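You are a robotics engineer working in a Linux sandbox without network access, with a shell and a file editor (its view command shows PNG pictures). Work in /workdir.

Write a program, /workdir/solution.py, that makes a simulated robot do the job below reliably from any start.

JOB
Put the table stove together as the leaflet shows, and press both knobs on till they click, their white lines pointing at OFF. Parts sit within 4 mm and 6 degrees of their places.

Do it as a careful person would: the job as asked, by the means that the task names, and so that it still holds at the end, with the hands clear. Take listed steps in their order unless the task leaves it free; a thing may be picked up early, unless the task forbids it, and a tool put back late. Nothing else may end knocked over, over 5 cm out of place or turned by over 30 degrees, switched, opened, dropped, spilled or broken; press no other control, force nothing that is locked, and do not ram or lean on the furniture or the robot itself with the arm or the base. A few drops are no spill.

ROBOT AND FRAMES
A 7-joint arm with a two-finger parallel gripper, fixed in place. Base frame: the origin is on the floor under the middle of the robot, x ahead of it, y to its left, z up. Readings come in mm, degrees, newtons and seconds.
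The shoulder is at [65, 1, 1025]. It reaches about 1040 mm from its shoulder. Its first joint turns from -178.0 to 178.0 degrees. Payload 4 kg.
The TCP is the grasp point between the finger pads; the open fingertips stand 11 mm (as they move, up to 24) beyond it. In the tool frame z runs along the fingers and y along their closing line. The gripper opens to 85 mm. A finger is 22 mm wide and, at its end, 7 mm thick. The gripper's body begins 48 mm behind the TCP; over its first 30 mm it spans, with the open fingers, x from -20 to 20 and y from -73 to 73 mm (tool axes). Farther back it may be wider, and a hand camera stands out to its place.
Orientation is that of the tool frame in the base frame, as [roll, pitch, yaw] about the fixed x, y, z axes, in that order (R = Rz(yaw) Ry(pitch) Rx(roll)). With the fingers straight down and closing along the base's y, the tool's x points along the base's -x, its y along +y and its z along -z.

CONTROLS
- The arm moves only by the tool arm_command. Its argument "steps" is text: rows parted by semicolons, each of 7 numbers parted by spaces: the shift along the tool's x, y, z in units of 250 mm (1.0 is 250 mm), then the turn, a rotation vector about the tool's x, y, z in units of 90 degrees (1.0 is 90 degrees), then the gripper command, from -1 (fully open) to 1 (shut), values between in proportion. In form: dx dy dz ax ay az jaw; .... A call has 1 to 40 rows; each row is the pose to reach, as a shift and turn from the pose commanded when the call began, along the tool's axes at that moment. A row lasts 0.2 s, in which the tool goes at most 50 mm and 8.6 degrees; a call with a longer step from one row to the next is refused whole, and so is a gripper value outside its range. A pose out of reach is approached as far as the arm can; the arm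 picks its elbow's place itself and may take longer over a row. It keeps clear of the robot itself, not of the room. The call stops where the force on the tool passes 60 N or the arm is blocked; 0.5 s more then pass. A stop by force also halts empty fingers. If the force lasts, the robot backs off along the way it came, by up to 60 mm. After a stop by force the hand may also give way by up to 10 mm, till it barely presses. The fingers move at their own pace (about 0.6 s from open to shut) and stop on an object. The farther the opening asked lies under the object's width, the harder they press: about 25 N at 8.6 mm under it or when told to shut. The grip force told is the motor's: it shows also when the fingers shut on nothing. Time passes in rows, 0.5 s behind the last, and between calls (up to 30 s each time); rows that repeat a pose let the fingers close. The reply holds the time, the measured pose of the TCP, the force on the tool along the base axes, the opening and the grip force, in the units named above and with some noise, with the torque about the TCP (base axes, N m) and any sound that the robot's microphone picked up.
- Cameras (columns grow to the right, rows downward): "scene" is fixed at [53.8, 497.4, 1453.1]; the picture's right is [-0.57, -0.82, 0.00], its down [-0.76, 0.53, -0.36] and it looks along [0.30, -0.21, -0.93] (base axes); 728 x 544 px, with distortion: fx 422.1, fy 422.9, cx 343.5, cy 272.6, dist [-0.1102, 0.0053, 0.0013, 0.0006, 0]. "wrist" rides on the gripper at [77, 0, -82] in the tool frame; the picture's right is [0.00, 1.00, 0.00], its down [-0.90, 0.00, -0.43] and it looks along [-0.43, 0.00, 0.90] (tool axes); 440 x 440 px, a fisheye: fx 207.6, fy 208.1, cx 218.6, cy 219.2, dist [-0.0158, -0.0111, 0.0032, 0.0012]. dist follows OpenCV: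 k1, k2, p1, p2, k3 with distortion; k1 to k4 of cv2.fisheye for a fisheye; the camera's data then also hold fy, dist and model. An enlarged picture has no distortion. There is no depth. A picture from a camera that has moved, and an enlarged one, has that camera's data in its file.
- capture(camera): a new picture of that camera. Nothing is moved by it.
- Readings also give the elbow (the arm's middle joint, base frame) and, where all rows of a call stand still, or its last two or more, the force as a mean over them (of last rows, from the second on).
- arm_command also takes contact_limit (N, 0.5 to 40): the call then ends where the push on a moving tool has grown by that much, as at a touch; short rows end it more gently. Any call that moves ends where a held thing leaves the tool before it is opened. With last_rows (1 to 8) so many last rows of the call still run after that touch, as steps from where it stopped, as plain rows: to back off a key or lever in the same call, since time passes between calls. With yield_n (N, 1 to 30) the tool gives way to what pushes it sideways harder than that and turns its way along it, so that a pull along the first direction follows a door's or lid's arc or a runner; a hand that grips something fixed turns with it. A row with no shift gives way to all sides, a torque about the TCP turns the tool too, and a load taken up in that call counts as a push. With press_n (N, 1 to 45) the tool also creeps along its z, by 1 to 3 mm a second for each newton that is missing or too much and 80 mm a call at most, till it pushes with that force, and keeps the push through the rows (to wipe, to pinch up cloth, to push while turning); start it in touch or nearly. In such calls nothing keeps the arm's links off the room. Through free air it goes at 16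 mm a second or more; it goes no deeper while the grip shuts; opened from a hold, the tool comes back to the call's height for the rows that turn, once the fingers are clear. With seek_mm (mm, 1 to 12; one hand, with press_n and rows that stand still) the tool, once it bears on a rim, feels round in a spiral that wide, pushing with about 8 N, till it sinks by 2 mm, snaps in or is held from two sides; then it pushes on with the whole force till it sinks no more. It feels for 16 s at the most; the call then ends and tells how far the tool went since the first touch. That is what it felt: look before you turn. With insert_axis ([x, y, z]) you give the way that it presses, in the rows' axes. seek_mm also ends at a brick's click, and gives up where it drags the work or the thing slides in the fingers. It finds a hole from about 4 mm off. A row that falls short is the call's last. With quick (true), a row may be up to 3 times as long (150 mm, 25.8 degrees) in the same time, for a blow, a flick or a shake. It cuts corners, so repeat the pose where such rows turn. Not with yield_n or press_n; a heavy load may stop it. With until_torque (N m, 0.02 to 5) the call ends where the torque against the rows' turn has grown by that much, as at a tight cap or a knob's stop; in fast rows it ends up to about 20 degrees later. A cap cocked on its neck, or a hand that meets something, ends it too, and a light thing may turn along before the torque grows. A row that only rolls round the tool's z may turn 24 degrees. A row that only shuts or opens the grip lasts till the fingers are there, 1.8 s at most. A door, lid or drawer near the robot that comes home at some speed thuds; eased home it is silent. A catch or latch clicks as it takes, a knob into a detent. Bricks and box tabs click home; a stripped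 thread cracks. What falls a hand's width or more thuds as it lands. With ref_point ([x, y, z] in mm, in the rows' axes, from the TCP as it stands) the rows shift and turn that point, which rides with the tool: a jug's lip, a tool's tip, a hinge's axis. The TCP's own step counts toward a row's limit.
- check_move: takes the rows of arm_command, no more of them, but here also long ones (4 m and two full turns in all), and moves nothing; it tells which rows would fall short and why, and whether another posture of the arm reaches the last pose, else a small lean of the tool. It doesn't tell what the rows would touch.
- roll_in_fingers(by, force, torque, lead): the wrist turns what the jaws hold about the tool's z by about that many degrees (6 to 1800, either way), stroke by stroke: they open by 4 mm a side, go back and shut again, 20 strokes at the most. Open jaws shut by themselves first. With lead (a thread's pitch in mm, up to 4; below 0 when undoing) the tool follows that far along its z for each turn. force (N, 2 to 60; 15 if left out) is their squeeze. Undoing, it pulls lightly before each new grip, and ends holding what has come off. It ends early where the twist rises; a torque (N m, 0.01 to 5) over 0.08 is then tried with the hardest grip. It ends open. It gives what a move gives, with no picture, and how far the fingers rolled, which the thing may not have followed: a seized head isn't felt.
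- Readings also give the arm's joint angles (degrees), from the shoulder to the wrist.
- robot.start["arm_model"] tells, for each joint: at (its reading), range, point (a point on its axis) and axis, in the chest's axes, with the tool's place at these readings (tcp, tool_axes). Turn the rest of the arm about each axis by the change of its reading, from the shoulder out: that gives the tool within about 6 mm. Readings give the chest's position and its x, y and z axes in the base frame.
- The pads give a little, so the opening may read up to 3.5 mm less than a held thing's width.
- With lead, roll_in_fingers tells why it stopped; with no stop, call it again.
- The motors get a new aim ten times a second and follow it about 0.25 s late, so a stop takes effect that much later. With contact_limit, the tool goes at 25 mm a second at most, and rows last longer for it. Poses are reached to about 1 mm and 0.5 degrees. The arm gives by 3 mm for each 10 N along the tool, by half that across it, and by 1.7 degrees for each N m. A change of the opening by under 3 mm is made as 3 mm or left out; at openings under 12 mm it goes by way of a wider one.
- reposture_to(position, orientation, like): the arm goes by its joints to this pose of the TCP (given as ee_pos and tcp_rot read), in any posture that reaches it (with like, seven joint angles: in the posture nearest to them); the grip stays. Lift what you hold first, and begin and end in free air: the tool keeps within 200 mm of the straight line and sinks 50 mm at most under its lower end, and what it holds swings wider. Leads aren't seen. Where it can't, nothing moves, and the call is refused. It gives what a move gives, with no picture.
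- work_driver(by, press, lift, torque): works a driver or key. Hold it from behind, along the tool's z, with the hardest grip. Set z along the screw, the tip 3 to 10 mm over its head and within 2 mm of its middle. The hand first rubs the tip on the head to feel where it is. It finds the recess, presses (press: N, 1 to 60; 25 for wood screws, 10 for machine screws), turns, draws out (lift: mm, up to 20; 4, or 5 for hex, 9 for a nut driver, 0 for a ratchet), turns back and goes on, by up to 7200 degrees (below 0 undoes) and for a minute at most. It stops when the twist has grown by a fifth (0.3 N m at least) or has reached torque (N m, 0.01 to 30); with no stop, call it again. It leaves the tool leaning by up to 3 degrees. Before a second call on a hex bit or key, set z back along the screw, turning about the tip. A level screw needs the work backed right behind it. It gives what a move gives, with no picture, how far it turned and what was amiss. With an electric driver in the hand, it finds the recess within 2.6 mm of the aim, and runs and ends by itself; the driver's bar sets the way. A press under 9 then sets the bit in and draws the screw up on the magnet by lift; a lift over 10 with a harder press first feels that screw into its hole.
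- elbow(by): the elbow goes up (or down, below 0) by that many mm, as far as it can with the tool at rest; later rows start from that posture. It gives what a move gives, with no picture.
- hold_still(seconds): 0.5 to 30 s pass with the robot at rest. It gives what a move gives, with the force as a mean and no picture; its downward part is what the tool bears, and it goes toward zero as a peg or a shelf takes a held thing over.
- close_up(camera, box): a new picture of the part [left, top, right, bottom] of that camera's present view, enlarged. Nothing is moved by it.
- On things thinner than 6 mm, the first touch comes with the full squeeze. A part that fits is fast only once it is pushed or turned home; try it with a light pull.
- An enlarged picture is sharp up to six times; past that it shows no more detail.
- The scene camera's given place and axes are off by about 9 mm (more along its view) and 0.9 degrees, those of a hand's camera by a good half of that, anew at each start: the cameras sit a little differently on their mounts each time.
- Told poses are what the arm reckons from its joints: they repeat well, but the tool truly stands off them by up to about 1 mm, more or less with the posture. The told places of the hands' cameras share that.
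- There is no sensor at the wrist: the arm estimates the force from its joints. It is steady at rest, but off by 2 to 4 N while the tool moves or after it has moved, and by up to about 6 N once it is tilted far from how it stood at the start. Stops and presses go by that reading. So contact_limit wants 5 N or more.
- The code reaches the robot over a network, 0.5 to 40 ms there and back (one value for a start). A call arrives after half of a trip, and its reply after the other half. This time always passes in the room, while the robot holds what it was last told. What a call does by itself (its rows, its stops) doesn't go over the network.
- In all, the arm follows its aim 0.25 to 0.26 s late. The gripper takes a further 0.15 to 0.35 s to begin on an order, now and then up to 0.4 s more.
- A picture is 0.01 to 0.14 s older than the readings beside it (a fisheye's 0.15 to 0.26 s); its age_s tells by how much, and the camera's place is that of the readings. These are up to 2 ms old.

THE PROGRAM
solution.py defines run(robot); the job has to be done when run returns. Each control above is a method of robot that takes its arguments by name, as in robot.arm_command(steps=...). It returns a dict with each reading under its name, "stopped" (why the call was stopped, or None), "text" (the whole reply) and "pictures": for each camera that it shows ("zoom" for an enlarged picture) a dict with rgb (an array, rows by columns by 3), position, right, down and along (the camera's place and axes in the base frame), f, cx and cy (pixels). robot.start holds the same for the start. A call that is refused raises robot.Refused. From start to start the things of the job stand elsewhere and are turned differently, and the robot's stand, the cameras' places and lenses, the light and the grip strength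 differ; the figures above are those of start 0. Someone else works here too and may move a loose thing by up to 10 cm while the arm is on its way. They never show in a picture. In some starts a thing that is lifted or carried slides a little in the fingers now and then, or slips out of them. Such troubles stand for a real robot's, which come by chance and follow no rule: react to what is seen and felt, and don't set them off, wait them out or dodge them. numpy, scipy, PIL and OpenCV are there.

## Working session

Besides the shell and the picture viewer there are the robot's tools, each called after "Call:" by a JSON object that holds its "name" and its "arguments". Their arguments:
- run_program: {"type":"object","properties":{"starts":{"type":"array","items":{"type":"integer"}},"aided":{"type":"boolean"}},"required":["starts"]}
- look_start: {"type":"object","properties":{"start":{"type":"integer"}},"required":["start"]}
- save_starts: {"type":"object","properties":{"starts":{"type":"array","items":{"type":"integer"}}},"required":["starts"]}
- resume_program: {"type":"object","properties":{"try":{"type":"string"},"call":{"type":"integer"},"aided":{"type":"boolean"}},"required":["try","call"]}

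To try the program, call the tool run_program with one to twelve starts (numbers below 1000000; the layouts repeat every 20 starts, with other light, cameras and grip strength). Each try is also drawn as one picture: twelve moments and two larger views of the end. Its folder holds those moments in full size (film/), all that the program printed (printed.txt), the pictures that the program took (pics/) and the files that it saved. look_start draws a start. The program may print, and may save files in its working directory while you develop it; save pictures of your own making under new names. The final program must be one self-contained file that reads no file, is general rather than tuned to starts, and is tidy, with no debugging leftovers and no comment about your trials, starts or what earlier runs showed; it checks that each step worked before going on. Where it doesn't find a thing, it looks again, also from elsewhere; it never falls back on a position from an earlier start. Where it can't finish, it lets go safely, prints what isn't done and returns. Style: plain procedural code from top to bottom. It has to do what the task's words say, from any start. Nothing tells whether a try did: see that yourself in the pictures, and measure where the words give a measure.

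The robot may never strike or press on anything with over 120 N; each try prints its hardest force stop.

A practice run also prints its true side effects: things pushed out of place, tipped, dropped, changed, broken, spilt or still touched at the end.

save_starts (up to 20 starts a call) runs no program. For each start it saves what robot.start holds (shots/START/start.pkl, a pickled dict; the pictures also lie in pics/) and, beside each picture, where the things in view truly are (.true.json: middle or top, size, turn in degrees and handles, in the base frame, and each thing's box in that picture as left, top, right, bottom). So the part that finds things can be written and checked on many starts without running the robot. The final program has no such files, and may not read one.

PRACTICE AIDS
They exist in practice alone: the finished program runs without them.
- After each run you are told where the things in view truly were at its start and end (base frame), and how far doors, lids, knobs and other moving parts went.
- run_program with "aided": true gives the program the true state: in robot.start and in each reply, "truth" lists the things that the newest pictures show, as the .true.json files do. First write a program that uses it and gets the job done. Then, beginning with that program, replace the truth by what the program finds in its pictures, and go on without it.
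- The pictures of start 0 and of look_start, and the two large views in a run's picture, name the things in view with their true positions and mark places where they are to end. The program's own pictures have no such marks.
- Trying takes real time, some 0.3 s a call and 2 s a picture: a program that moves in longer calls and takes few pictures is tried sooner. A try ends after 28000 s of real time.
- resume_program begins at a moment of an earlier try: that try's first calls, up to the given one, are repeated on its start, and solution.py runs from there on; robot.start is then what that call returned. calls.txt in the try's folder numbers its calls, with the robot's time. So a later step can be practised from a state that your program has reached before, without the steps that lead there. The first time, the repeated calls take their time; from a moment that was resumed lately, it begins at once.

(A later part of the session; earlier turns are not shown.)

```bash
cd /workdir; wc -l src/*; cat src/a_motion.py src/b_shapes.py
```

```text
  160 src/a_motion.py
  161 src/b_shapes.py
  243 src/c_vision.py
  304 src/d_look.py
  130 src/dev_aided.py
  413 src/e_job.py
  124 src/f_fallen.py
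   68 src/z_dev.py
 1603 total
"""Put the table stove together as its leaflet shows: drip trays, burner cups, burner heads, simmer cap, pan supports,
and last the two knobs, pressed on with their white lines at OFF.

The stove is found by its red top, and its dots and tubes then serve to calibrate the hand camera. Each part is found
by fitting its outline to pictures, and is measured again before the grip, in the hand, and in its place. A part that
has been moved or has slipped out is looked for anew; if it has fallen over, it is stood up first.

Lengths are in mm and angles in degrees. A pose is a position and a matrix of axes, both in the base frame.
"""
import cv2
import numpy as np
from scipy.optimize import least_squares
from scipy.spatial.transform import Rotation

UP = np.array([0.0, 0.0, 1.0])
WRIST_BACK = 310.0            # from the TCP back to the middle of the wrist
UPPER_ARM, FOREARM = 421.0, 314.0
REACH = (270.0, 712.0)        # comfortable distances from the shoulder to the wrist

state = {}                    # what is known of the hand, its camera, the stove and the parts; see begin()


# ---------------------------------------------------------------- geometry

def unit(angle):
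    return np.array([np.cos(np.radians(angle)), np.sin(np.radians(angle)), 0.0])


def wrap(angle, period=360.0):
    return (angle + period / 2) % period - period / 2


def angle_of(v):
    return np.degrees(np.arctan2(v[1], v[0]))


def turn(vector):
    return Rotation.from_rotvec(vector, degrees=True).as_matrix()


def spin(angle):
    return turn(UP * angle)


def level(axes):
    """The same axes, set upright by the shortest turn."""
    return turn(np.degrees(np.cross(axes[:, 2], UP))) @ axes


def tilt_of(axes):
    return np.degrees(np.arccos(np.clip(axes[2, 2], -1, 1)))


def outward(p):
    """The direction from the robot's shoulder to a point."""
    return angle_of(p - state["shoulder"])


def hand_axes(heading, lean):
    """Tool axes with the camera on the side of `heading` and the fingers leaning that way."""
    z = unit(heading) * np.sin(np.radians(lean)) - UP * np.cos(np.radians(lean))
    x = unit(heading) * np.cos(np.radians(lean)) + UP * np.sin(np.radians(lean))
    return np.column_stack([x, np.cross(z, x), z])


def heading_of(axes):
    return angle_of(np.cross(UP, axes[:, 1]))


def tip_length(gap):
    """How far the fingertips stand beyond the TCP at this opening."""
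    return np.sqrt(57.15 ** 2 - (gap / 2 - 4.9) ** 2) - 32.9


def out_of_reach(p, axes):
    """By how much a pose is too far or too near, bends the wrist too much, or sets the upper arm upright,
    where the elbow may swing round."""
    wrist = p - WRIST_BACK * axes[:, 2] - state["shoulder"]
    span = np.linalg.norm(wrist)
    bend = np.arccos(np.clip((UPPER_ARM ** 2 + span ** 2 - FOREARM ** 2) / (2 * UPPER_ARM * span), -1, 1))
    slant = np.arccos(wrist[2] / span) - bend
    forearm = wrist - UPPER_ARM * (unit(angle_of(wrist)) * np.sin(slant) + UP * np.cos(slant))
    flex = np.degrees(np.arccos(np.clip(forearm @ axes[:, 2] / np.linalg.norm(forearm), -1, 1)))
    return max(0.0, REACH[0] - span, span - REACH[1]) + 3 * max(0.0, 9 - np.degrees(slant), flex - 114)


# ---------------------------------------------------------------- moving

def note(reply):
    """Keep the readings of a reply."""
    state["p"] = np.array(reply["ee_pos"], float)
    state["R"] = Rotation.from_euler("xyz", reply["tcp_rot"], degrees=True).as_matrix()
    state["gap"] = reply["finger_gap"]
    state["force"] = np.array(reply["ft_force"], float)
    state["joints"] = reply["joint angles"]
    heard = reply.get("text", "").partition("heard")[2]
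    state["clicked"] |= "snap" in heard or "click" in heard
    return reply


def send(robot, poses, **options):
    """Run through poses (position, axes), taken relative to the hand's measured pose."""
    p, R = state["p"], state["R"]
    rows = [[*(R.T @ (q - p) / 250), *(Rotation.from_matrix(R.T @ Q).as_rotvec(degrees=True) / 90), state["jaw"]]
            for q, Q in poses]
    steps = "; ".join(" ".join(f"{v:.6f}" for v in row) for row in rows)
    return note(robot.arm_command(steps=steps, **options))


def move(robot, p, axes=None, step=40.0, **options):
    """Go straight to a pose, turning the way round that the wrist allows. Returns why it stopped, or None."""
    axes = state["R"] if axes is None else axes
    for _ in range(8):
        p0, R0 = state["p"], state["R"]
        twist0 = state["joints"][6] + wrap(heading_of(R0) - outward(p0) - state["joints"][6])
        twist1 = twist0 + wrap(heading_of(axes) - outward(p) - twist0)
        if abs(twist1) > max(186, abs(twist0) + 8):
            twist1 = wrap(twist1)
        swing = twist1 - twist0 + wrap(outward(p) - outward(p0))
        tilt = Rotation.from_matrix(R0.T @ spin(-swing) @ axes).as_rotvec(degrees=True)
        n = int(max(1, np.ceil(np.linalg.norm(p - p0) / step), np.ceil((abs(swing) + np.linalg.norm(tilt)) / 7.5)))
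        poses = [(p0 + (p - p0) * s, spin(swing * s) @ R0 @ turn(tilt * s)) for s in np.arange(1, n + 1) / n]
        rows = 20 if abs(swing) > 120 else 40
        stopped = send(robot, poses[:rows], **options)["stopped"]
        if not stopped and np.linalg.norm(state["p"] - poses[:rows][-1][0]) > 6:
            stopped = "the arm falls short"
        if stopped or n <= rows:
            return stopped
    return "the hand does not get there"


def settle(robot, p, axes, within=0.35):
    """Trim away what the arm has fallen short of a pose close by."""
    for _ in range(3):
        off = Rotation.from_matrix(state["R"].T @ axes).magnitude()
        if np.linalg.norm(p - state["p"]) < within and np.degrees(off) < 0.35:
            break
        stopped = move(robot, p, axes)
        if stopped:
            return stopped
    return None


def move_by_joints(robot, p, axes):
    """Go to a pose in free air, ending in the arm's plain posture with the elbow up."""
    angles = Rotation.from_matrix(axes).as_euler("xyz", degrees=True)
    plain = [outward(p), 25, 0, 70, 0, 85, wrap(heading_of(axes) - outward(p))]
    note(robot.reposture_to(position=p.tolist(), orientation=angles.tolist(), like=[float(q) for q in plain]))


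def set_gap(robot, gap, wait=True):
    """Ask for an opening of the fingers, now or with the next move."""
    state["jaw"] = float(np.clip(1 - 2 * gap / 85, -1, 1))
    if wait:
        send(robot, [(state["p"], state["R"])] * 4)


def rest(robot):
    """Let the arm come to rest, so that pictures and readings agree."""
    note(robot.hold_still(seconds=0.5))


# ---------------------------------------------------------------- the stove and its parts

# The stove's frame lies in the middle of its top; x runs to the small burner and y from the knobs to OFF.
STOVE_HALF = np.array([260.0, 135.0])
STOVE_HEIGHT = 70.0
RED_LENGTH = 499.0            # of the red part of its top
WORK_HEIGHT = 800.0           # a first guess of the height of its top
LARGE_BURNER, SMALL_BURNER = (-135.0, 29.7), (135.0, 29.7)
PANEL, LEFT_SPINDLE, RIGHT_SPINDLE = (0.0, -95.3), (-45.0, -95.3), (45.0, -95.3)
MARKS = [("panel", PANEL), ("large tube", LARGE_BURNER), ("small tube", SMALL_BURNER)]

# What stands out of the stove (tubes, spindles and the inlet at its side): place, top and radius.
STOVE_POSTS = [(LARGE_BURNER, 14, 19), (SMALL_BURNER, 14, 19), (LEFT_SPINDLE, 14, 3), (RIGHT_SPINDLE, 14, 3),
               ((270, 80), -25, 14)]

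# The leaflet's steps.
STEPS = [("tray", LARGE_BURNER), ("tray", SMALL_BURNER), ("large cup", LARGE_BURNER), ("small cup", SMALL_BURNER),
         ("large head", LARGE_BURNER), ("small head", SMALL_BURNER), ("cap", LARGE_BURNER),
         ("support", LARGE_BURNER), ("support", SMALL_BURNER), ("knob", LEFT_SPINDLE), ("knob", RIGHT_SPINDLE)]

# Radius and height.
SIZES = {"tray": (70, 12.5), "large cup": (29.5, 32), "small cup": (23.5, 32), "large head": (29.5, 19),
         "small head": (23.5, 19), "cap": (14, 19), "support": (90, 64), "knob": (20, 26),
         "panel": (82, 0), "dots": (36, 0), "large tube": (19, 14), "small tube": (19, 14)}

# The turns to try for a thing whose turn shows in a picture.
TURNS = {"large head": np.arange(0, 10, 1.5), "small head": np.arange(0, 10, 1.5), "support": np.arange(0, 90, 1.5),
         "knob": np.arange(0, 360, 4), "panel": (-2, 0, 2)}

# The width of a part between the fingers, and the height of the fingertips over its base.
GRIPS = {"tray": (48, 3.5), "large cup": (59, 17), "small cup": (47, 17), "large head": (59, 7), "small head": (47, 7),
         "cap": (28, 9), "support": (5, 48), "knob": (12, 11)}
OPENING = 15.0                # by how much the open fingers are wider than the part

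# The height of a fitted part's base over the stove's top, and how deep it sinks into or round what it goes on.
SEATS = {"tray": (0, 14), "large cup": (2, 12), "small cup": (2, 12), "large head": (28, 7), "small head": (28, 7),
         "cap": (39, 9), "support": (0, 13), "knob": (1, 13)}
SEATED = 2.8                  # a part that stops higher than this over its seat has met a rim

# What the camera aims at to set a part down, and the height of that thing's base.
GOES_ON = {"tray": ("tube", 0), "large cup": ("tube", 0), "small cup": ("tube", 0), "large head": ("large cup", 2),
           "small head": ("small cup", 2), "cap": ("large head", 28), "support": ("tray", 0), "knob": ("dots", 0)}

# Where the camera looks down on the table: to the right of the stove's middle, beyond it, and the hand's twist.
SURVEY = [(-360, -10, 0), (-330, -235, 0), (0, -235, 0), (330, -235, 0), (360, -10, 0)]
SECOND_SURVEY = [(0, -40, 0), (-180, -310, 0), (180, -310, 0), (0, -200, 90), (-300, -200, -70), (300, -200, 70),
                 (-340, 90, -30), (340, 90, 30)]


# ---------------------------------------------------------------- their shapes, as edges seen from above
# An edge point has up to four places; the one that forms the outline from the camera is used. Its normal points
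# away from the material, and its sign tells whether the picture gets brighter (+1) or darker (-1) that way.

def edge(base, normal, profile, sign):
    profile = np.array(list(profile) + [profile[-1]] * (4 - len(profile)), float)
    places = base[:, None] + normal[:, None] * profile[None, :, :1] + UP * profile[None, :, 1:]
    return places, normal, np.full(len(base), sign)


def circle(profile, sign=0, count=40, at=(0, 0)):
    """A round outline from (radius, height) pairs; negative radii make it the outline of a hole."""
    normal = np.array([unit(a) for a in np.arange(count) * 360 / count])
    return edge(np.tile([*at, 0.0], (count, 1)), normal, profile, sign)


def line(facing, offset, span, heights, sign, count):
    """A straight edge that faces a direction, `offset` from the middle and reaching over `span` to its left."""
    base = np.outer(np.linspace(*span, count), unit(facing + 90))
    return edge(base, np.tile(unit(facing), (count, 1)), [(offset, z) for z in heights], sign)


def shape(channel, *edges):
    """Edges joined into one model, with the colour channel in which they show best."""
    places, normals, signs = (np.concatenate(part) for part in zip(*edges))
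    return {"channel": channel, "places": places, "normals": normals, "signs": signs}


def cup_shape(r):
    return shape("pale", circle([(8.85, 24.5)], 1, 48), circle([(r - 5.1, 31.15)], 0, 32),
                 circle([(r - 4.1, 32.15)], 0, 32), circle([(r, 31.6)], 0, 32))


def head_shape(r):
    ports = [circle([(0.72, 17)], 1, 4, unit(a)[:2] * (r - 3.4)) for a in range(0, 360, 10)]
    return shape("red", circle([(r, 14.8)], 0, 48), *ports)


def support_arm(a):
    return [line(a + 90, 2.4, (-86, -45), (56, 63.3), 1, 8), line(a - 90, 2.4, (45, 86), (56, 63.3), 1, 8),
            line(a, 89.9, (-1, 1), (63.3,), 1, 3), line(a + 180, -42, (-1, 1), (56, 63.3), 1, 3)]


def dots_shape(*spindles):
    """The large and the small white dot beside each of some spindles."""
    return shape("pale", *[circle([(r, 0.2)], -1, 16, (x + dx, dy))
                           for x in spindles for r, dx, dy in ((4.95, -31.2, 1.95), (3.05, 0, -29.0))])


SUPPORT_RING = [circle([(79.6, 0), (79.6, 6)], 1, 48), circle([(-72.6, 0), (-72.6, 6)], 1, 48)]
KNOB_SKIRT = circle([(19.9, -0.3), (19.9, 2.9)], 1, 48)
KNOB_LINE = [line(90, 1.4, (-15, -4), (26.1,), -1, 10), line(-90, 1.4, (4, 15), (26.1,), -1, 10),
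             line(0, 16.25, (-0.6, 0.6), (26.1,), -1, 6), line(180, -2.8, (-0.6, 0.6), (26.1,), -1, 6)]
SHAPES = {
    "tray": shape("pale", circle([(69.9, 12.5)], 0, 48), circle([(68.3, 12.1)], 0, 48), circle([(62.8, 2.1)], 0, 48),
                  circle([(24.5, 11.9)], 0, 24), circle([(21, 12.3)], 0, 24)),
    "large cup": cup_shape(29.5),
    "small cup": cup_shape(23.5),
    "large head": head_shape(29.5),
    "small head": head_shape(23.5),
    "cap": shape("red", circle([(14, 7.6), (14, 16.7)], 1, 64)),
    "support": shape("red", SUPPORT_RING[0], *[e for a in (0, 90, 180, 270) for e in support_arm(a)]),
    "knob": shape("red", KNOB_SKIRT, *KNOB_LINE),
    "panel": dots_shape(LEFT_SPINDLE[0], RIGHT_SPINDLE[0]),
    "dots": dots_shape(0),
    "large tube": shape("pale", circle([(19, 13.8)], -1, 32), circle([(-15.5, 12.8)], -1, 32)),
    "small tube": shape("pale", circle([(19, 13.8)], -1, 32), circle([(-12.4, 12.8)], -1, 32)),
}

# Coarser shapes, for a whole picture of the table.
FROM_AFAR = {
    "support": shape("red", *SUPPORT_RING),
    "tray": shape("pale", circle([(69.2, 12.3)], 0, 40), circle([(62.8, 2.1)], 0, 40), circle([(22.5, 12)], 0, 16)),
    "large head": shape("brass", circle([(29.5, 14.8)], -1, 32), circle([(-10, 18)], -1, 8)),
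    "small head": shape("brass", circle([(23.5, 14.8)], -1, 32)),
    "large cup": shape("pale", circle([(8.85, 24.5)], 1, 24), circle([(24.9, 31.5)], 0, 24),
                       circle([(29.5, 31.6)], 0, 16)),
    "small cup": shape("pale", circle([(8.85, 24.5)], 1, 24), circle([(18.9, 31.5)], 0, 24),
                       circle([(23.5, 31.6)], 0, 16)),
    "knob": shape("red", circle([(19.9, 0), (19.9, 2.9)], 1, 32)),
    "cap": shape("red", circle([(14, 7.6), (14, 16.7)], 1, 32)),
}


# ---------------------------------------------------------------- the parts that can fall over, as solids

def drum(*profile):
    """Points on a round piece, from (radius, height) pairs."""
    return np.array([unit(a) * r + UP * z for r, z in profile for a in range(0, 360, 10)])


def solid(width, middle, tilts, *pieces):
    """A part as two convex pieces round the height where it is `width` wide, with the tilts at which it can lie."""
    return {"channel": "any", "width": width, "rests": tilts, "pieces": [piece - UP * middle for piece in pieces],
            "signs": np.zeros(48)}


KNOB_BLADE = np.array([(x, y, z) for x in (-6, 6) for y in (-19, 19) for z in (3, 26)], float)
SOLIDS = {
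    "cap": solid(28, 12, (180, 90, 62), drum((9, 0), (9.8, 1), (9.8, 7.6)), drum((14, 7.6), (14, 16.7), (9, 18.8))),
    "large head": solid(59, 10.5, (180, 90), drum((22, 0), (23.5, 1.5), (23.5, 6)),
                        drum((29.5, 6), (29.5, 14.8), (26, 17), (15, 19))),
    "small head": solid(47, 10.5, (180, 90), drum((16, 0), (17.5, 1.5), (17.5, 6)),
                        drum((23.5, 6), (23.5, 14.8), (20, 17), (12, 19))),
    "large cup": solid(59, 24, (180, 90, 50), drum((13, 0), (14.5, 1.5), (14.5, 13)),
                       drum((26, 13), (29.5, 16), (29.5, 32))),
    "small cup": solid(47, 24, (180, 90, 55), drum((10, 0), (11.5, 1.5), (11.5, 13)),
                       drum((20, 13), (23.5, 16), (23.5, 32))),
    "knob": solid(39, 14, (180, 121), drum((19.9, 0), (19.9, 2.9)), KNOB_BLADE),
}
```

```bash
cd /workdir && cat src/c_vision.py src/d_look.py
```

```text
# ---------------------------------------------------------------- cameras

def project(cam, points):
    """The pixels at which a camera shows some points."""
    d = points - cam["position"]
    x, y, z = d @ cam["right"], d @ cam["down"], d @ cam["along"]
    if cam.get("model") == "fisheye":
        r = np.hypot(x, y) + 1e-9
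        t = np.arctan2(r, z)
        scale = t * np.polyval([*cam["dist"][::-1], 1], t * t) / r
    else:
        scale = 1 / np.maximum(z, 1e-3)
        if cam.get("model") == "radial":
            r2 = (x * x + y * y) * scale ** 2
            scale = scale * np.where(r2 < 2.5, 1 + cam["dist"][0] * r2 + cam["dist"][1] * r2 * r2, 1e3)
    return np.stack([cam["cx"] + cam["f"] * x * scale, cam["cy"] + cam.get("fy", cam["f"]) * y * scale], -1)


def mounted(told, mount):
    """A hand camera's data, corrected by the shift and turn of its mount."""
    axes = np.column_stack([told["right"], told["down"], told["along"]])
    right, down, along = (axes @ turn(mount[3:])).T
    return {**told, "position": told["position"] + axes @ mount[:3], "right": right, "down": down, "along": along}


def hand_view(picture):
    """A picture of the hand camera, with the pose of the hand that took it."""
    axes = np.column_stack([picture["right"], picture["down"], picture["along"]]) @ state["camera axes"].T
    hand = picture["position"] - axes @ state["camera at"]
    return {**mounted(picture, state["mount"]), "told": picture, "hand": (hand, axes), "gap": state["gap"],
            "slopes": {}}


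def sample(image, uv):
    uv = np.clip(uv, -9, 9000).astype(np.float32)
    flat = uv.reshape(len(uv), -1, 2)
    return cv2.remap(image, flat[..., 0], flat[..., 1], cv2.INTER_LINEAR).reshape(uv.shape[:-1] + image.shape[2:])


def slopes(view, channel, blur):
    """Gradient of one colour channel, or of any that is steepest, scaled so that a step of 10 percent gives about 1."""
    if (channel, blur) in view["slopes"]:
        return view["slopes"][channel, blur]
    if channel == "any":
        each = np.array([slopes(view, one, blur) for one in ("red", "pale", "brass")])
        slope = np.take_along_axis(each, (each ** 2).sum(3, keepdims=True).argmax(0)[None], 0)[0]
    else:
        r, g, b = cv2.GaussianBlur(view["rgb"].astype(np.float32), (0, 0), 0.6).transpose(2, 0, 1) + 25
        image = {"red": np.log(r), "pale": np.log(g + b), "brass": np.log(g / b)}[channel]
        image = cv2.GaussianBlur(image, (0, 0), blur) * 25 * float(np.hypot(blur, 1.1))
        slope = np.dstack(np.gradient(image)[::-1])
    view["slopes"][channel, blur] = slope
    return slope


def behind_hand(view, points):
    """Which points the fingers or the gripper hide from the hand camera."""
    p, R = view["hand"]
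    eye, points = (view["position"] - p) @ R, (points - p) @ R
    tip, half = tip_length(view["gap"]), view["gap"] / 2
    z = np.linspace(-60, tip + 0.5, 40)
    share = (z - eye[2]) / np.maximum(points[:, 2:] - eye[2], 1)
    x, y = (abs(eye[k] + share * (points[:, k:k + 1] - eye[k])) for k in (0, 1))
    finger = (x < 12.5) & (y > half - 1) & (y < half + 9 + 0.5 * (tip - z))
    linkage = (z < tip - 38) & (x < 20) & (y > half * (z + 42) / 30 - 4) & (y < half + 36)
    return ((finger | linkage) & (share < 1.03)).any(1)


def behind_stove(view, points):
    """Which points the stove's body hides."""
    p, R = state["stove"]
    eye, points = (view["position"] - p) @ R, (points - p) @ R
    crossing = eye + (points - eye) * eye[2] / np.maximum(eye[2] - points[:, 2:], 1)
    return (points[:, 2] < -10) & (abs(crossing[:, :2]) < STOVE_HALF + 1).all(1)


# ---------------------------------------------------------------- matching a shape to a picture

def edges_from_above(view, model, pose):
    """The edge points of a standing shape: their places on the thing, their normals in the picture and their signs."""
    p, R = pose
    places, normals = model["places"], model["normals"]
    sight = (view["position"] - p) @ R - places[:, 0]
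    skew = (normals * sight).sum(1) / np.maximum(sight[:, 2], 1)
    pick = ((places * normals[:, None]).sum(2) - places[..., 2] * skew[:, None]).argmax(1)
    local = places[np.arange(len(pick)), pick]
    along = project(view, p + (local + np.cross(UP, normals)) @ R.T) - project(view, p + local @ R.T)
    return local, along[:, ::-1] * [-1, 1], model["signs"]


def silhouette(view, model, pose):
    """The same for a solid in any pose, from the hulls of its pieces in the picture."""
    pixels = [project(view, pose[0] + piece @ pose[1].T).astype(np.float32) for piece in model["pieces"]]
    orders = [cv2.convexHull(uv, returnPoints=False)[:, 0] for uv in pixels]
    rows = []
    for piece, uv, order, other in zip(model["pieces"], pixels, orders, (1, 0)):
        loop = np.hstack([piece, uv])[np.r_[order, order[0]]]
        along = np.diff(loop[:, 3:], axis=0)
        arc = np.r_[0, np.cumsum(np.linalg.norm(along, axis=1))]
        marks = (np.arange(40) + 0.5) / 40 * arc[-1]
        points = np.column_stack([np.interp(marks, arc, column) for column in loop.T])
        clear = [cv2.pointPolygonTest(pixels[other][orders[other]], tuple(q), False) < 0 for q in points[:, 3:]]
        rows.append(np.hstack([points[:, :3], along[np.searchsorted(arc, marks) - 1, ::-1] * [1, -1]])[clear])
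    rows = np.vstack(rows)
    return rows[:, :3], rows[:, 3:], np.zeros(len(rows))


def outline(view, model, pose):
    """The model's edge points in sight: their places on the thing, normals in the picture, signs, pixels per mm."""
    local, across, signs = (silhouette if "pieces" in model else edges_from_above)(view, model, pose)
    across = across / (np.linalg.norm(across, axis=1)[:, None] + 1e-9)
    points = pose[0] + local @ pose[1].T
    uv = project(view, points)
    seen = (uv > 3).all(1) & (uv < np.array(view["rgb"].shape[1::-1]) - 4).all(1)
    seen &= ~behind_hand(view, points) & ~behind_stove(view, points)
    return local[seen], across[seen], signs[seen], view["f"] / np.linalg.norm(pose[0] - view["position"])


def agreement(slope, across, signs):
    """From about 0 to 1: how well gradients bear out an edge with this normal and sign."""
    normal = slope[..., 0] * across[..., 0] + slope[..., 1] * across[..., 1]
    tangent = abs(slope[..., 0] * across[..., 1] - slope[..., 1] * across[..., 0])
    strength = np.where(signs == 0, abs(normal), normal * signs)
    return np.maximum(strength - tangent, -0.3 * abs(normal)) / (abs(normal) + tangent + 0.7)


def scan(view, model, pose, shifts, step):
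    """The model's score at a pose shifted by each of `shifts`, which lie `step` mm apart."""
    local, across, signs, scale = outline(view, model, pose)
    if len(local) < 0.3 * len(model["signs"]):
        return np.zeros(len(shifts))
    blur = max(0.75, round(2 * step * scale) / 4)
    uv = project(view, pose[0] + shifts[:, None] + local @ pose[1].T)
    score = agreement(sample(slopes(view, model["channel"], blur), uv), across, signs).sum(1)
    return score / max(len(local), 0.6 * len(model["signs"]))


def grid(reach, step):
    x, y = np.meshgrid(*[np.arange(-reach, reach + step / 2, step)] * 2)
    return np.column_stack([x.ravel(), y.ravel(), np.zeros(x.size)])


def best_of(view, model, poses, shifts, step):
    """The best of some poses, each shifted in every given way."""
    scores = np.array([scan(view, model, pose, shifts, step) for pose in poses])
    scores -= 0.002 * np.linalg.norm(shifts, axis=1)
    i, j = np.unravel_index(scores.argmax(), scores.shape)
    return poses[i][0] + shifts[j], poses[i][1]


def search(view, model, pose, reach, step=1.0, depths=(0,), turns=(0,)):
    """The best pose within `reach` mm to the sides, at some depths along the line of sight and some turns."""
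    sight = (pose[0] - view["position"]) / np.linalg.norm(pose[0] - view["position"])
    poses = [(pose[0] + depth * sight, spin(a) @ pose[1]) for depth in depths for a in turns]
    return best_of(view, model, poses, grid(reach, step), step)


def match(view, model, pose, reach):
    """Find each edge point in the picture within `reach` mm: its place on the thing, pixel, normal, and if found."""
    local, across, signs, scale = outline(view, model, pose)
    if len(local) == 0:
        return local, across, across, signs > 0, scale
    reach = max(reach * scale, 1.5)
    offsets = np.arange(-reach - 1, reach + 1.01, 0.25)
    uv = project(view, pose[0] + local @ pose[1].T)
    slope = sample(slopes(view, model["channel"], 1.0), uv[:, None] + offsets[:, None] * across[:, None])
    normal = (slope * across[:, None]).sum(2)
    strength = cv2.blur(np.where(signs[:, None] == 0, abs(normal), normal * signs[:, None]), (3, 1))
    peak = (strength > np.roll(strength, 1, 1)) & (strength >= np.roll(strength, -1, 1)) & (abs(offsets) <= reach)
    merit = peak * agreement(slope, across[:, None], signs[:, None]) * (1 - 0.4 * (offsets / reach) ** 2)
    best = merit.argmax(1)
    return local, uv + offsets[best, None] * across, across, merit.max(1) > 0.2, scale


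def misfit(cam, pose, local, uv, across, scale):
    """How far, in mm, edge points at this pose lie from the edges found for them."""
    return ((project(cam, pose[0] + local @ pose[1].T) - uv) * across).sum(1) / scale


def refine(view, model, pose, slack, frame=np.eye(3)):
    """Fit a pose to the edges, shifting and turning it along the axes of `frame` by about `slack` (mm and degrees).
    Returns the pose and the share of the edge points that were found in place."""
    def posed(x):
        d = x * np.array(slack)
        return pose[0] + frame @ d[:3], turn(frame @ d[3:]) @ pose[1]

    x = np.zeros(6)
    for reach in (2.0, 1.2, 0.7):
        local, uv, across, found, scale = match(view, model, posed(x), reach)
        if found.sum() < 8:
            return pose, 0.0
        data = local[found], uv[found], across[found], scale
        x = least_squares(lambda x: np.r_[misfit(view, posed(x), *data), 0.5 * x], x, loss="soft_l1", f_scale=0.2).x
    found = match(view, model, posed(x), 0.6)[3]
    return posed(x), found.sum() / max(len(found), 0.3 * len(model["signs"]))


def evenly_dark(view, pose):
    """Whether the cap's top is black all over, which tells it from holes and shadows."""
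    ring = np.array([unit(a) for a in range(0, 360, 20)])
    top, around = (sample(view["rgb"], project(view, pose[0] + points @ pose[1].T))[:, 0]
                   for points in (np.vstack([ring * r + UP * 18 for r in (3, 7, 11)]), ring * 19 + UP * 12))
    low, middle, high = np.percentile(top, (10, 50, 90))
    return high < 3 * low and middle < 0.75 * np.median(around)


def fit_standing(view, kind, pose, reach, turns=None, free=True):
    """Find a thing within `reach` mm of a pose; unless it is `free`, it stands upright at that height.
    Returns its pose and the share of its edges found."""
    turns = TURNS.get(kind, (0,)) if turns is None else turns
    if kind in FROM_AFAR and reach > 10:
        pose, reach = search(view, FROM_AFAR[kind], pose, reach, 1.5), 2.1
    pose = search(view, SHAPES[kind], pose, reach, 0.7, (-3, 0, 3) if free else (0,), turns)
    slack = (4, 4, 2, 2.5, 2.5) if free else (4, 4, 0.1, 0, 0)
    pose, quality = refine(view, SHAPES[kind], pose, (*slack, 3 * (kind in TURNS)))
    if kind == "cap" and not (evenly_dark(view, pose) and tilt_of(pose[1]) < 6):
        quality = 0.0
    return pose, quality


def fit_in_hand(view, kind, pose):
    """Fit a held part, which has most likely stayed as it was but may have slid or swung between the pads."""
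    (p, R), (hand, axes), model = pose, view["hand"], SHAPES[kind]
    sight = (p - view["position"]) / np.linalg.norm(p - view["position"])
    frame = np.column_stack([np.cross(axes[:, 1], sight), axes[:, 1], sight])
    pads = hand + axes[:, 2] * (tip_length(view["gap"]) - 6)
    swing, yaw = (0 if kind == "cap" else 12), (3 if kind in TURNS else 0)

    def guess(angle, depth, reach):
        shifts, swung = grid(reach, 0.7), turn(axes[:, 1] * angle)
        poses = [(pads + swung @ (p - pads) + sight * depth, swung @ R @ spin(a)) for a in {-yaw, 0, yaw}]
        return best_of(view, model, poses, shifts[abs(shifts[:, 1]) < 2.2] @ frame.T, 0.7)

    def merit(pose):
        change = np.linalg.norm(pose[0] - p) + np.degrees(np.linalg.norm(pose[1][:, 2] - R[:, 2]))
        return scan(view, model, pose, np.zeros((1, 3)), 0.3)[0] - 0.007 * change

    same = refine(view, model, guess(0, 0, 2.1), (2, 2, 0.1, 0.1, 0.1, yaw), frame)
    guesses = sorted((guess(a, depth, 7) for a in range(-swing, swing + 1, 3) for depth in range(-6, 7, 3)), key=merit)
    fits = [refine(view, model, pose, (3, 2, 3, 1, 1 + swing / 4, yaw), frame) for pose in guesses[-4:] + [same[0]]]
    return max([same] + fits, key=lambda fit: merit(fit[0]))


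# ---------------------------------------------------------------- looking

def look(robot, at=None, radius=0.0):
    """A picture of the hand camera: the whole of it, or an enlargement of a ball round a point."""
    if at is not None:
        axes = state["R"] @ state["camera axes"]
        lens = mounted({**state["lens"], "position": state["p"] + state["R"] @ state["camera at"],
                        **dict(zip(("right", "down", "along"), axes.T))}, state["mount"])
        sides = np.cross(at - lens["position"], axes.T[:2])
        sides *= radius / np.linalg.norm(sides, axis=1)[:, None]
        uv = project(lens, at + np.vstack([sides, -sides]))
        middle, half = (uv.min(0) + uv.max(0)) / 2, max(37, np.ptp(uv, axis=0).max() / 2)
        size = np.array(lens["rgb"].shape[1::-1])
        if np.linalg.norm(middle - size / 2) + half < 0.55 * size[0] and half < 0.36 * size[0]:
            box = [int(v) for v in (*np.maximum(middle - half, 0), *np.minimum(middle + half, size))]
            return hand_view(robot.close_up(camera="wrist", box=box)["pictures"]["zoom"])
    return hand_view(robot.capture(camera="wrist")["pictures"]["wrist"])


def look_at(robot, kind, pose, margin):
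    radius, height = SIZES[kind]
    return look(robot, pose[0] + pose[1][:, 2] * height / 2, np.hypot(radius, height / 2) + margin)


def viewpoint(at, distance, heading, lean):
    """The hand's pose for its camera to look at a point, leaning as near to `lean` as the arm's reach allows."""
    def pose(lean):
        axes = hand_axes(heading, lean)
        return at - axes @ (distance * state["camera axes"][:, 2] + state["camera at"]), axes

    return pose(min(range(-10, 50, 5), key=lambda a: abs(a - lean) + out_of_reach(*pose(a))))


def regain_posture(robot, p, axes):
    """Bring the arm back into its plain posture, before the stove or else above a given pose."""
    z = state["stove"][0][2] + 170
    move(robot, np.array([*state["p"][:2], max(state["p"][2], z)]))
    if state["p"][2] < z - 60:
        return
    before_stove = viewpoint(beside_stove(0, -60, 300), 0, state["away"], 10)
    for pose in (before_stove, (np.array([*p[:2], max(p[2], z)]), axes)):
        try:
            move_by_joints(robot, *pose)
            return
        except robot.Refused:
            continue


def travel(robot, p, axes):
    """Take the empty hand to a pose over the top of everything that can stand on the stove. True if it got there."""
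    z = state["stove"][0][2] + 120
    for again in (False, True):
        if again or abs(state["joints"][2]) > 55:
            regain_posture(robot, p, axes)
        stopped = state["p"][2] < z - 5 and move(robot, np.array([*state["p"][:2], z]))
        stopped = stopped or move(robot, np.array([*p[:2], max(z, p[2])]), axes)
        if not stopped or out_of_reach(p, axes) > 30:
            break
    if not stopped and p[2] < z:
        stopped = move(robot, p, axes, step=25)
    rest(robot)
    return not stopped


def face(robot, at, distance, heading, lean):
    travel(robot, *viewpoint(at, distance, heading, lean))


def measure(robot, kind, pose, reach, turns=None, free=True):
    return fit_standing(look_at(robot, kind, pose, reach), kind, pose, reach, turns, free)


# ---------------------------------------------------------------- the stove and the camera's mount

def on_stove(at, z=0.0, yaw=0.0):
    """A pose that is given in the stove's frame."""
    p, R = state["stove"]
    return p + R @ np.array([*at, z]), R @ spin(yaw)


def seat_of(kind, at):
    return on_stove(at, SEATS[kind][0], {"support": 45, "knob": 90}.get(kind, 0))


def over_stove(p):
    return bool((abs((p - state["stove"][0]) @ state["stove"][1])[:2] < STOVE_HALF).all())


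def may_lie_at(p):
    """Whether a loose part can be at a point: neither where the leaflet stands, nor where a fitted part belongs."""
    right, away, z = (p - state["stove"][0]) @ spin(state["away"] - 90)
    seated = z > -15 and any(np.linalg.norm((p - on_stove(at)[0])[:2]) < 15 for _, at in STEPS)
    return not seated and away < (STOVE_HALF[1] if abs(right) < STOVE_HALF[0] + 40 else 260)


def set_stove(p, yaw):
    """Keep the stove's pose, and the direction square to it that leads away from the robot."""
    state["stove"] = p, spin(yaw)
    state["away"] = outward(p) + wrap(yaw + 90 - outward(p), 180)


def table_height():
    return state["stove"][0][2] - STOVE_HEIGHT


def beside_stove(right, away, z):
    """A point that is given from the middle of the stove's top, as the robot faces it."""
    return state["stove"][0] + unit(state["away"] - 90) * right + unit(state["away"]) * away + UP * z


def red_patch(view, z):
    """The largest red patch that a picture shows at this height: its middle, direction, length and width."""
    points = UP * z + grid(1100, 4)
    side = int(np.sqrt(len(points)))
    sight = points - view["position"]
    r, g, b = sample(view["rgb"], project(view, points).reshape(side, side, 2)).reshape(-1, 3).T + 5.0
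    red = (r > 1.5 * g) & (g < 1.3 * b) & (sight @ view["along"] > 0.45 * np.linalg.norm(sight, axis=1))
    brush = cv2.getStructuringElement(cv2.MORPH_ELLIPSE, (11, 11))
    mask = cv2.morphologyEx(red.astype(np.uint8).reshape(side, side), cv2.MORPH_OPEN, brush)
    count, labels = cv2.connectedComponents(mask)
    if count < 2:
        return None
    largest = labels.ravel() == 1 + np.bincount(labels.ravel())[1:].argmax()
    middle, size, angle = cv2.minAreaRect(points[largest, :2].astype(np.float32))
    return np.array([*middle, z]), angle + 90 * (size[1] > size[0]), max(size) + 4, min(size) + 4


def see_stove(robot):
    """From above the stove, take its pose from its red top, and tell its front by the dots round the spindles."""
    view = look(robot)
    patch = red_patch(view, state["stove"][0][2])
    if patch is None:
        return False
    middle, yaw, length, width = patch
    whole = 1.7 < length / width < 2.0 and 0.7 < length / RED_LENGTH < 1.4
    middle = view["position"] + (middle - view["position"]) * (RED_LENGTH / length if whole else 1)
    for way in (yaw, yaw + 180):
        set_stove(middle, way)
        view = look_at(robot, "panel", on_stove(PANEL), 25)
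        pose = search(view, SHAPES["panel"], on_stove(PANEL), 25, 1.5, (-16, -8, 0, 8, 16), TURNS["panel"])
        (p, R), quality = refine(view, SHAPES["panel"], pose, (5, 5, 10, 0, 0, 3))
        if whole and quality > 0.7:
            set_stove(p - R @ np.array([*PANEL, 0]), angle_of(R[:, 0]))
            return True
    return False


def find_stove(robot):
    """Go where the scene camera, or else the hand camera, shows a large red patch, and make sure of it."""
    for bearing in (None, None, 45, 0, 90, -45):
        if bearing is None:
            view = robot.capture(camera="scene")["pictures"]["scene"]
        else:
            move_by_joints(robot, state["shoulder"] + unit(bearing) * 550 + UP * 50, hand_axes(bearing, 20))
            rest(robot)
            view = look(robot)
        patch = red_patch(view, WORK_HEIGHT)
        if patch is None or patch[2] < 200:
            continue
        set_stove(*patch[:2])
        for right, away in ((0, -15), (0, -15), (70, 15), (-70, -45)):
            pose = viewpoint(np.array([*beside_stove(right, away, 0)[:2], WORK_HEIGHT + 345]), 0, state["away"], 12)
            if out_of_reach(*pose) > 10:
                break
            move_by_joints(robot, *pose)
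            rest(robot)
            if see_stove(robot):
                return True
    return False


def check_stove(robot):
    """See by its dots whether the stove has been moved. If so, take its new pose and return True."""
    before = on_stove(PANEL)
    face(robot, before[0], 300, state["away"], 15)
    pose = search(look_at(robot, "panel", before, 100), SHAPES["panel"], before, 100, 2.0, turns=range(-21, 22, 3))
    face(robot, pose[0], 200, state["away"], 15)
    (p, R), quality = measure(robot, "panel", pose, 5, free=False)
    moved = quality > 0.75 and np.linalg.norm(p - before[0]) + 100 * np.linalg.norm(R - before[1]) > 3
    if moved:
        set_stove(p - R @ np.array([*PANEL, 0]), angle_of(R[:, 0]))
    return moved


def calibrate(robot):
    """Look at the stove's dots and tubes from all round, and solve for the stove's pose and the camera's mount."""
    guess = np.r_[state["mount"], state["stove"][0], angle_of(state["stove"][1][:, 0])]
    sightings = []

    def residuals(x):
        errors = [misfit(mounted(told, x[:6]), (x[6:9], spin(x[9])), *edges) * 6 / np.sqrt(len(edges[0]))
                  for told, edges in sightings]
        return np.concatenate(errors + [(x - guess) / (6, 6, 6, 0.7, 0.7, 0.7, 20, 20, 20, 5)])

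    for twist, lean, back, distance in ((0, 25, 60, 230), (0, 45, 0, 260), (0, -5, 150, 200), (-90, 10, 110, 200),
                                        (90, 10, 110, 200), (165, 0, 130, 220)):
        face(robot, beside_stove(0, -back, 0), distance, state["away"] + twist, lean)
        for kind, at in MARKS:
            view = look_at(robot, kind, on_stove(at), 14)
            pose = search(view, SHAPES[kind], on_stove(at), 18, 1.0, range(-18, 19, 6))
            pose, quality = refine(view, SHAPES[kind], pose, (5, 5, 5, 0, 0, 3 * (kind in TURNS)))
            if quality > 0.75:
                local, uv, across, found, scale = match(view, SHAPES[kind], pose, 0.6)
                sightings.append((view["told"], (local[found] + [*at, 0], uv[found], across[found], scale)))
        solution = least_squares(residuals, guess)
        while np.sum(solution.fun ** 2) > 36 * len(sightings) + 40:
            ends = np.cumsum([0] + [len(edges[0]) for _, edges in sightings])
            sightings.pop(int(np.argmax([np.sum(solution.fun[a:b] ** 2) for a, b in zip(ends, ends[1:])])))
            solution = least_squares(residuals, guess)
        state["mount"] = solution.x[:6]
        set_stove(solution.x[6:9], solution.x[9])
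    regain_posture(robot, state["p"], state["R"])
    return len(sightings) >= 9


# ---------------------------------------------------------------- the loose parts
# A loose thing is a dict of its kind, its pose and a score for how sure the sighting is.

def apart(a, b):
    return np.linalg.norm((a["pose"][0] - b["pose"][0])[:2]) > 0.8 * (SIZES[a["kind"]][0] + SIZES[b["kind"]][0])


def in_sight(view, thing, reach):
    """Whether a thing lies within `reach` of the point under the camera, with little of it hidden."""
    model = FROM_AFAR[thing["kind"]]
    near = np.linalg.norm((thing["pose"][0] - view["position"])[:2]) < reach
    return near and len(outline(view, model, thing["pose"])[0]) > 0.75 * len(model["signs"])


def distinct(things):
    """Of things that overlap, the likeliest. Large ones count for more, since their rings resemble small ones."""
    kept = []
    for thing in sorted(things, key=lambda thing: -thing["score"] - SIZES[thing["kind"]][0] / 300):
        if all(apart(thing, other) for other in kept):
            kept.append(thing)
    return kept


def tiles(view, reach):
    """Points on the table, 50 mm apart, that cover a circle under the camera."""
    below = np.array([*view["position"][:2], table_height()])
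    return [below + shift for shift in grid(reach + 25, 50) if np.linalg.norm(shift) <= reach + 45]


def candidates(view, reach, sought):
    """The best place for each kind on each tile of the table in view; for the kind `sought`, of the stove too."""
    found = []
    for tile in tiles(view, reach):
        tries = [(kind, tile) for kind in FROM_AFAR]
        if sought and over_stove(tile):
            tries.append((sought, tile + UP * STOVE_HEIGHT))
        for kind, p in tries:
            for span, step in ((25, 2.5), (3, 1.0)):
                scores = scan(view, FROM_AFAR[kind], (p, np.eye(3)), grid(span, step), step)
                p = p + grid(span, step)[scores.argmax()]
                if scores.max() < 0.25:
                    break
            if scores.max() > 0.3 and may_lie_at(p):
                found.append({"kind": kind, "pose": (p, np.eye(3)), "score": scores.max()})
    return found


def look_around(robot, sought=None):
    """Bring the list of loose parts up to date with what lies under the camera. Whatever resembles the kind `sought`
    is judged by an enlarged picture."""
    view = look(robot)
    reach = 0.85 * (view["position"][2] - table_height())
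    found = candidates(view, reach, sought)
    seen = [thing for thing in distinct(thing for thing in found if thing["score"] > 0.47)
            if thing["kind"] != sought and in_sight(view, thing, reach)]
    for thing in seen:
        if thing["kind"] in ("support", "knob"):
            turns = TURNS[thing["kind"]][::2]
            thing["pose"] = search(view, SHAPES[thing["kind"]], thing["pose"], 2, 2.0, turns=turns)
    for thing in distinct(thing for thing in found if thing["kind"] == sought and in_sight(view, thing, reach))[:3]:
        pose, quality = measure(robot, sought, thing["pose"], 3, free=False)
        if quality > (0.75 if sought == "cap" else 0.58):
            seen.append({"kind": sought, "pose": pose, "score": 0.3 + quality})
    state["loose"] = distinct(seen + [thing for thing in state["loose"] if not in_sight(view, thing, reach - 15)])


def look_down(robot, at, twist, sought=None):
    face(robot, np.array([*at[:2], table_height() + 310]), 0, state["away"] + twist, 15)
    look_around(robot, sought)


def known(kind):
    """The loose parts of a kind, the likeliest first."""
    return sorted((thing for thing in state["loose"] if thing["kind"] == kind), key=lambda thing: -thing["score"])


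def seek_part(robot, kind, count, last):
    """Look until `count` parts of a kind are known: where one fell or was last, then all over and from other sides."""
    spots = [(at - unit(state["away"]) * 50, 0) for at in (state["dropped"].get(kind), last) if at is not None]
    spots += [(beside_stove(right, away, 0), twist) for right, away, twist in SURVEY + SECOND_SURVEY]
    for spot, twist in spots:
        if len(known(kind)) >= count:
            break
        look_down(robot, spot, twist, kind)
        if kind in state["dropped"] and kind in SOLIDS:
            stand_up(robot, kind, count)
    return known(kind)[:count]
```

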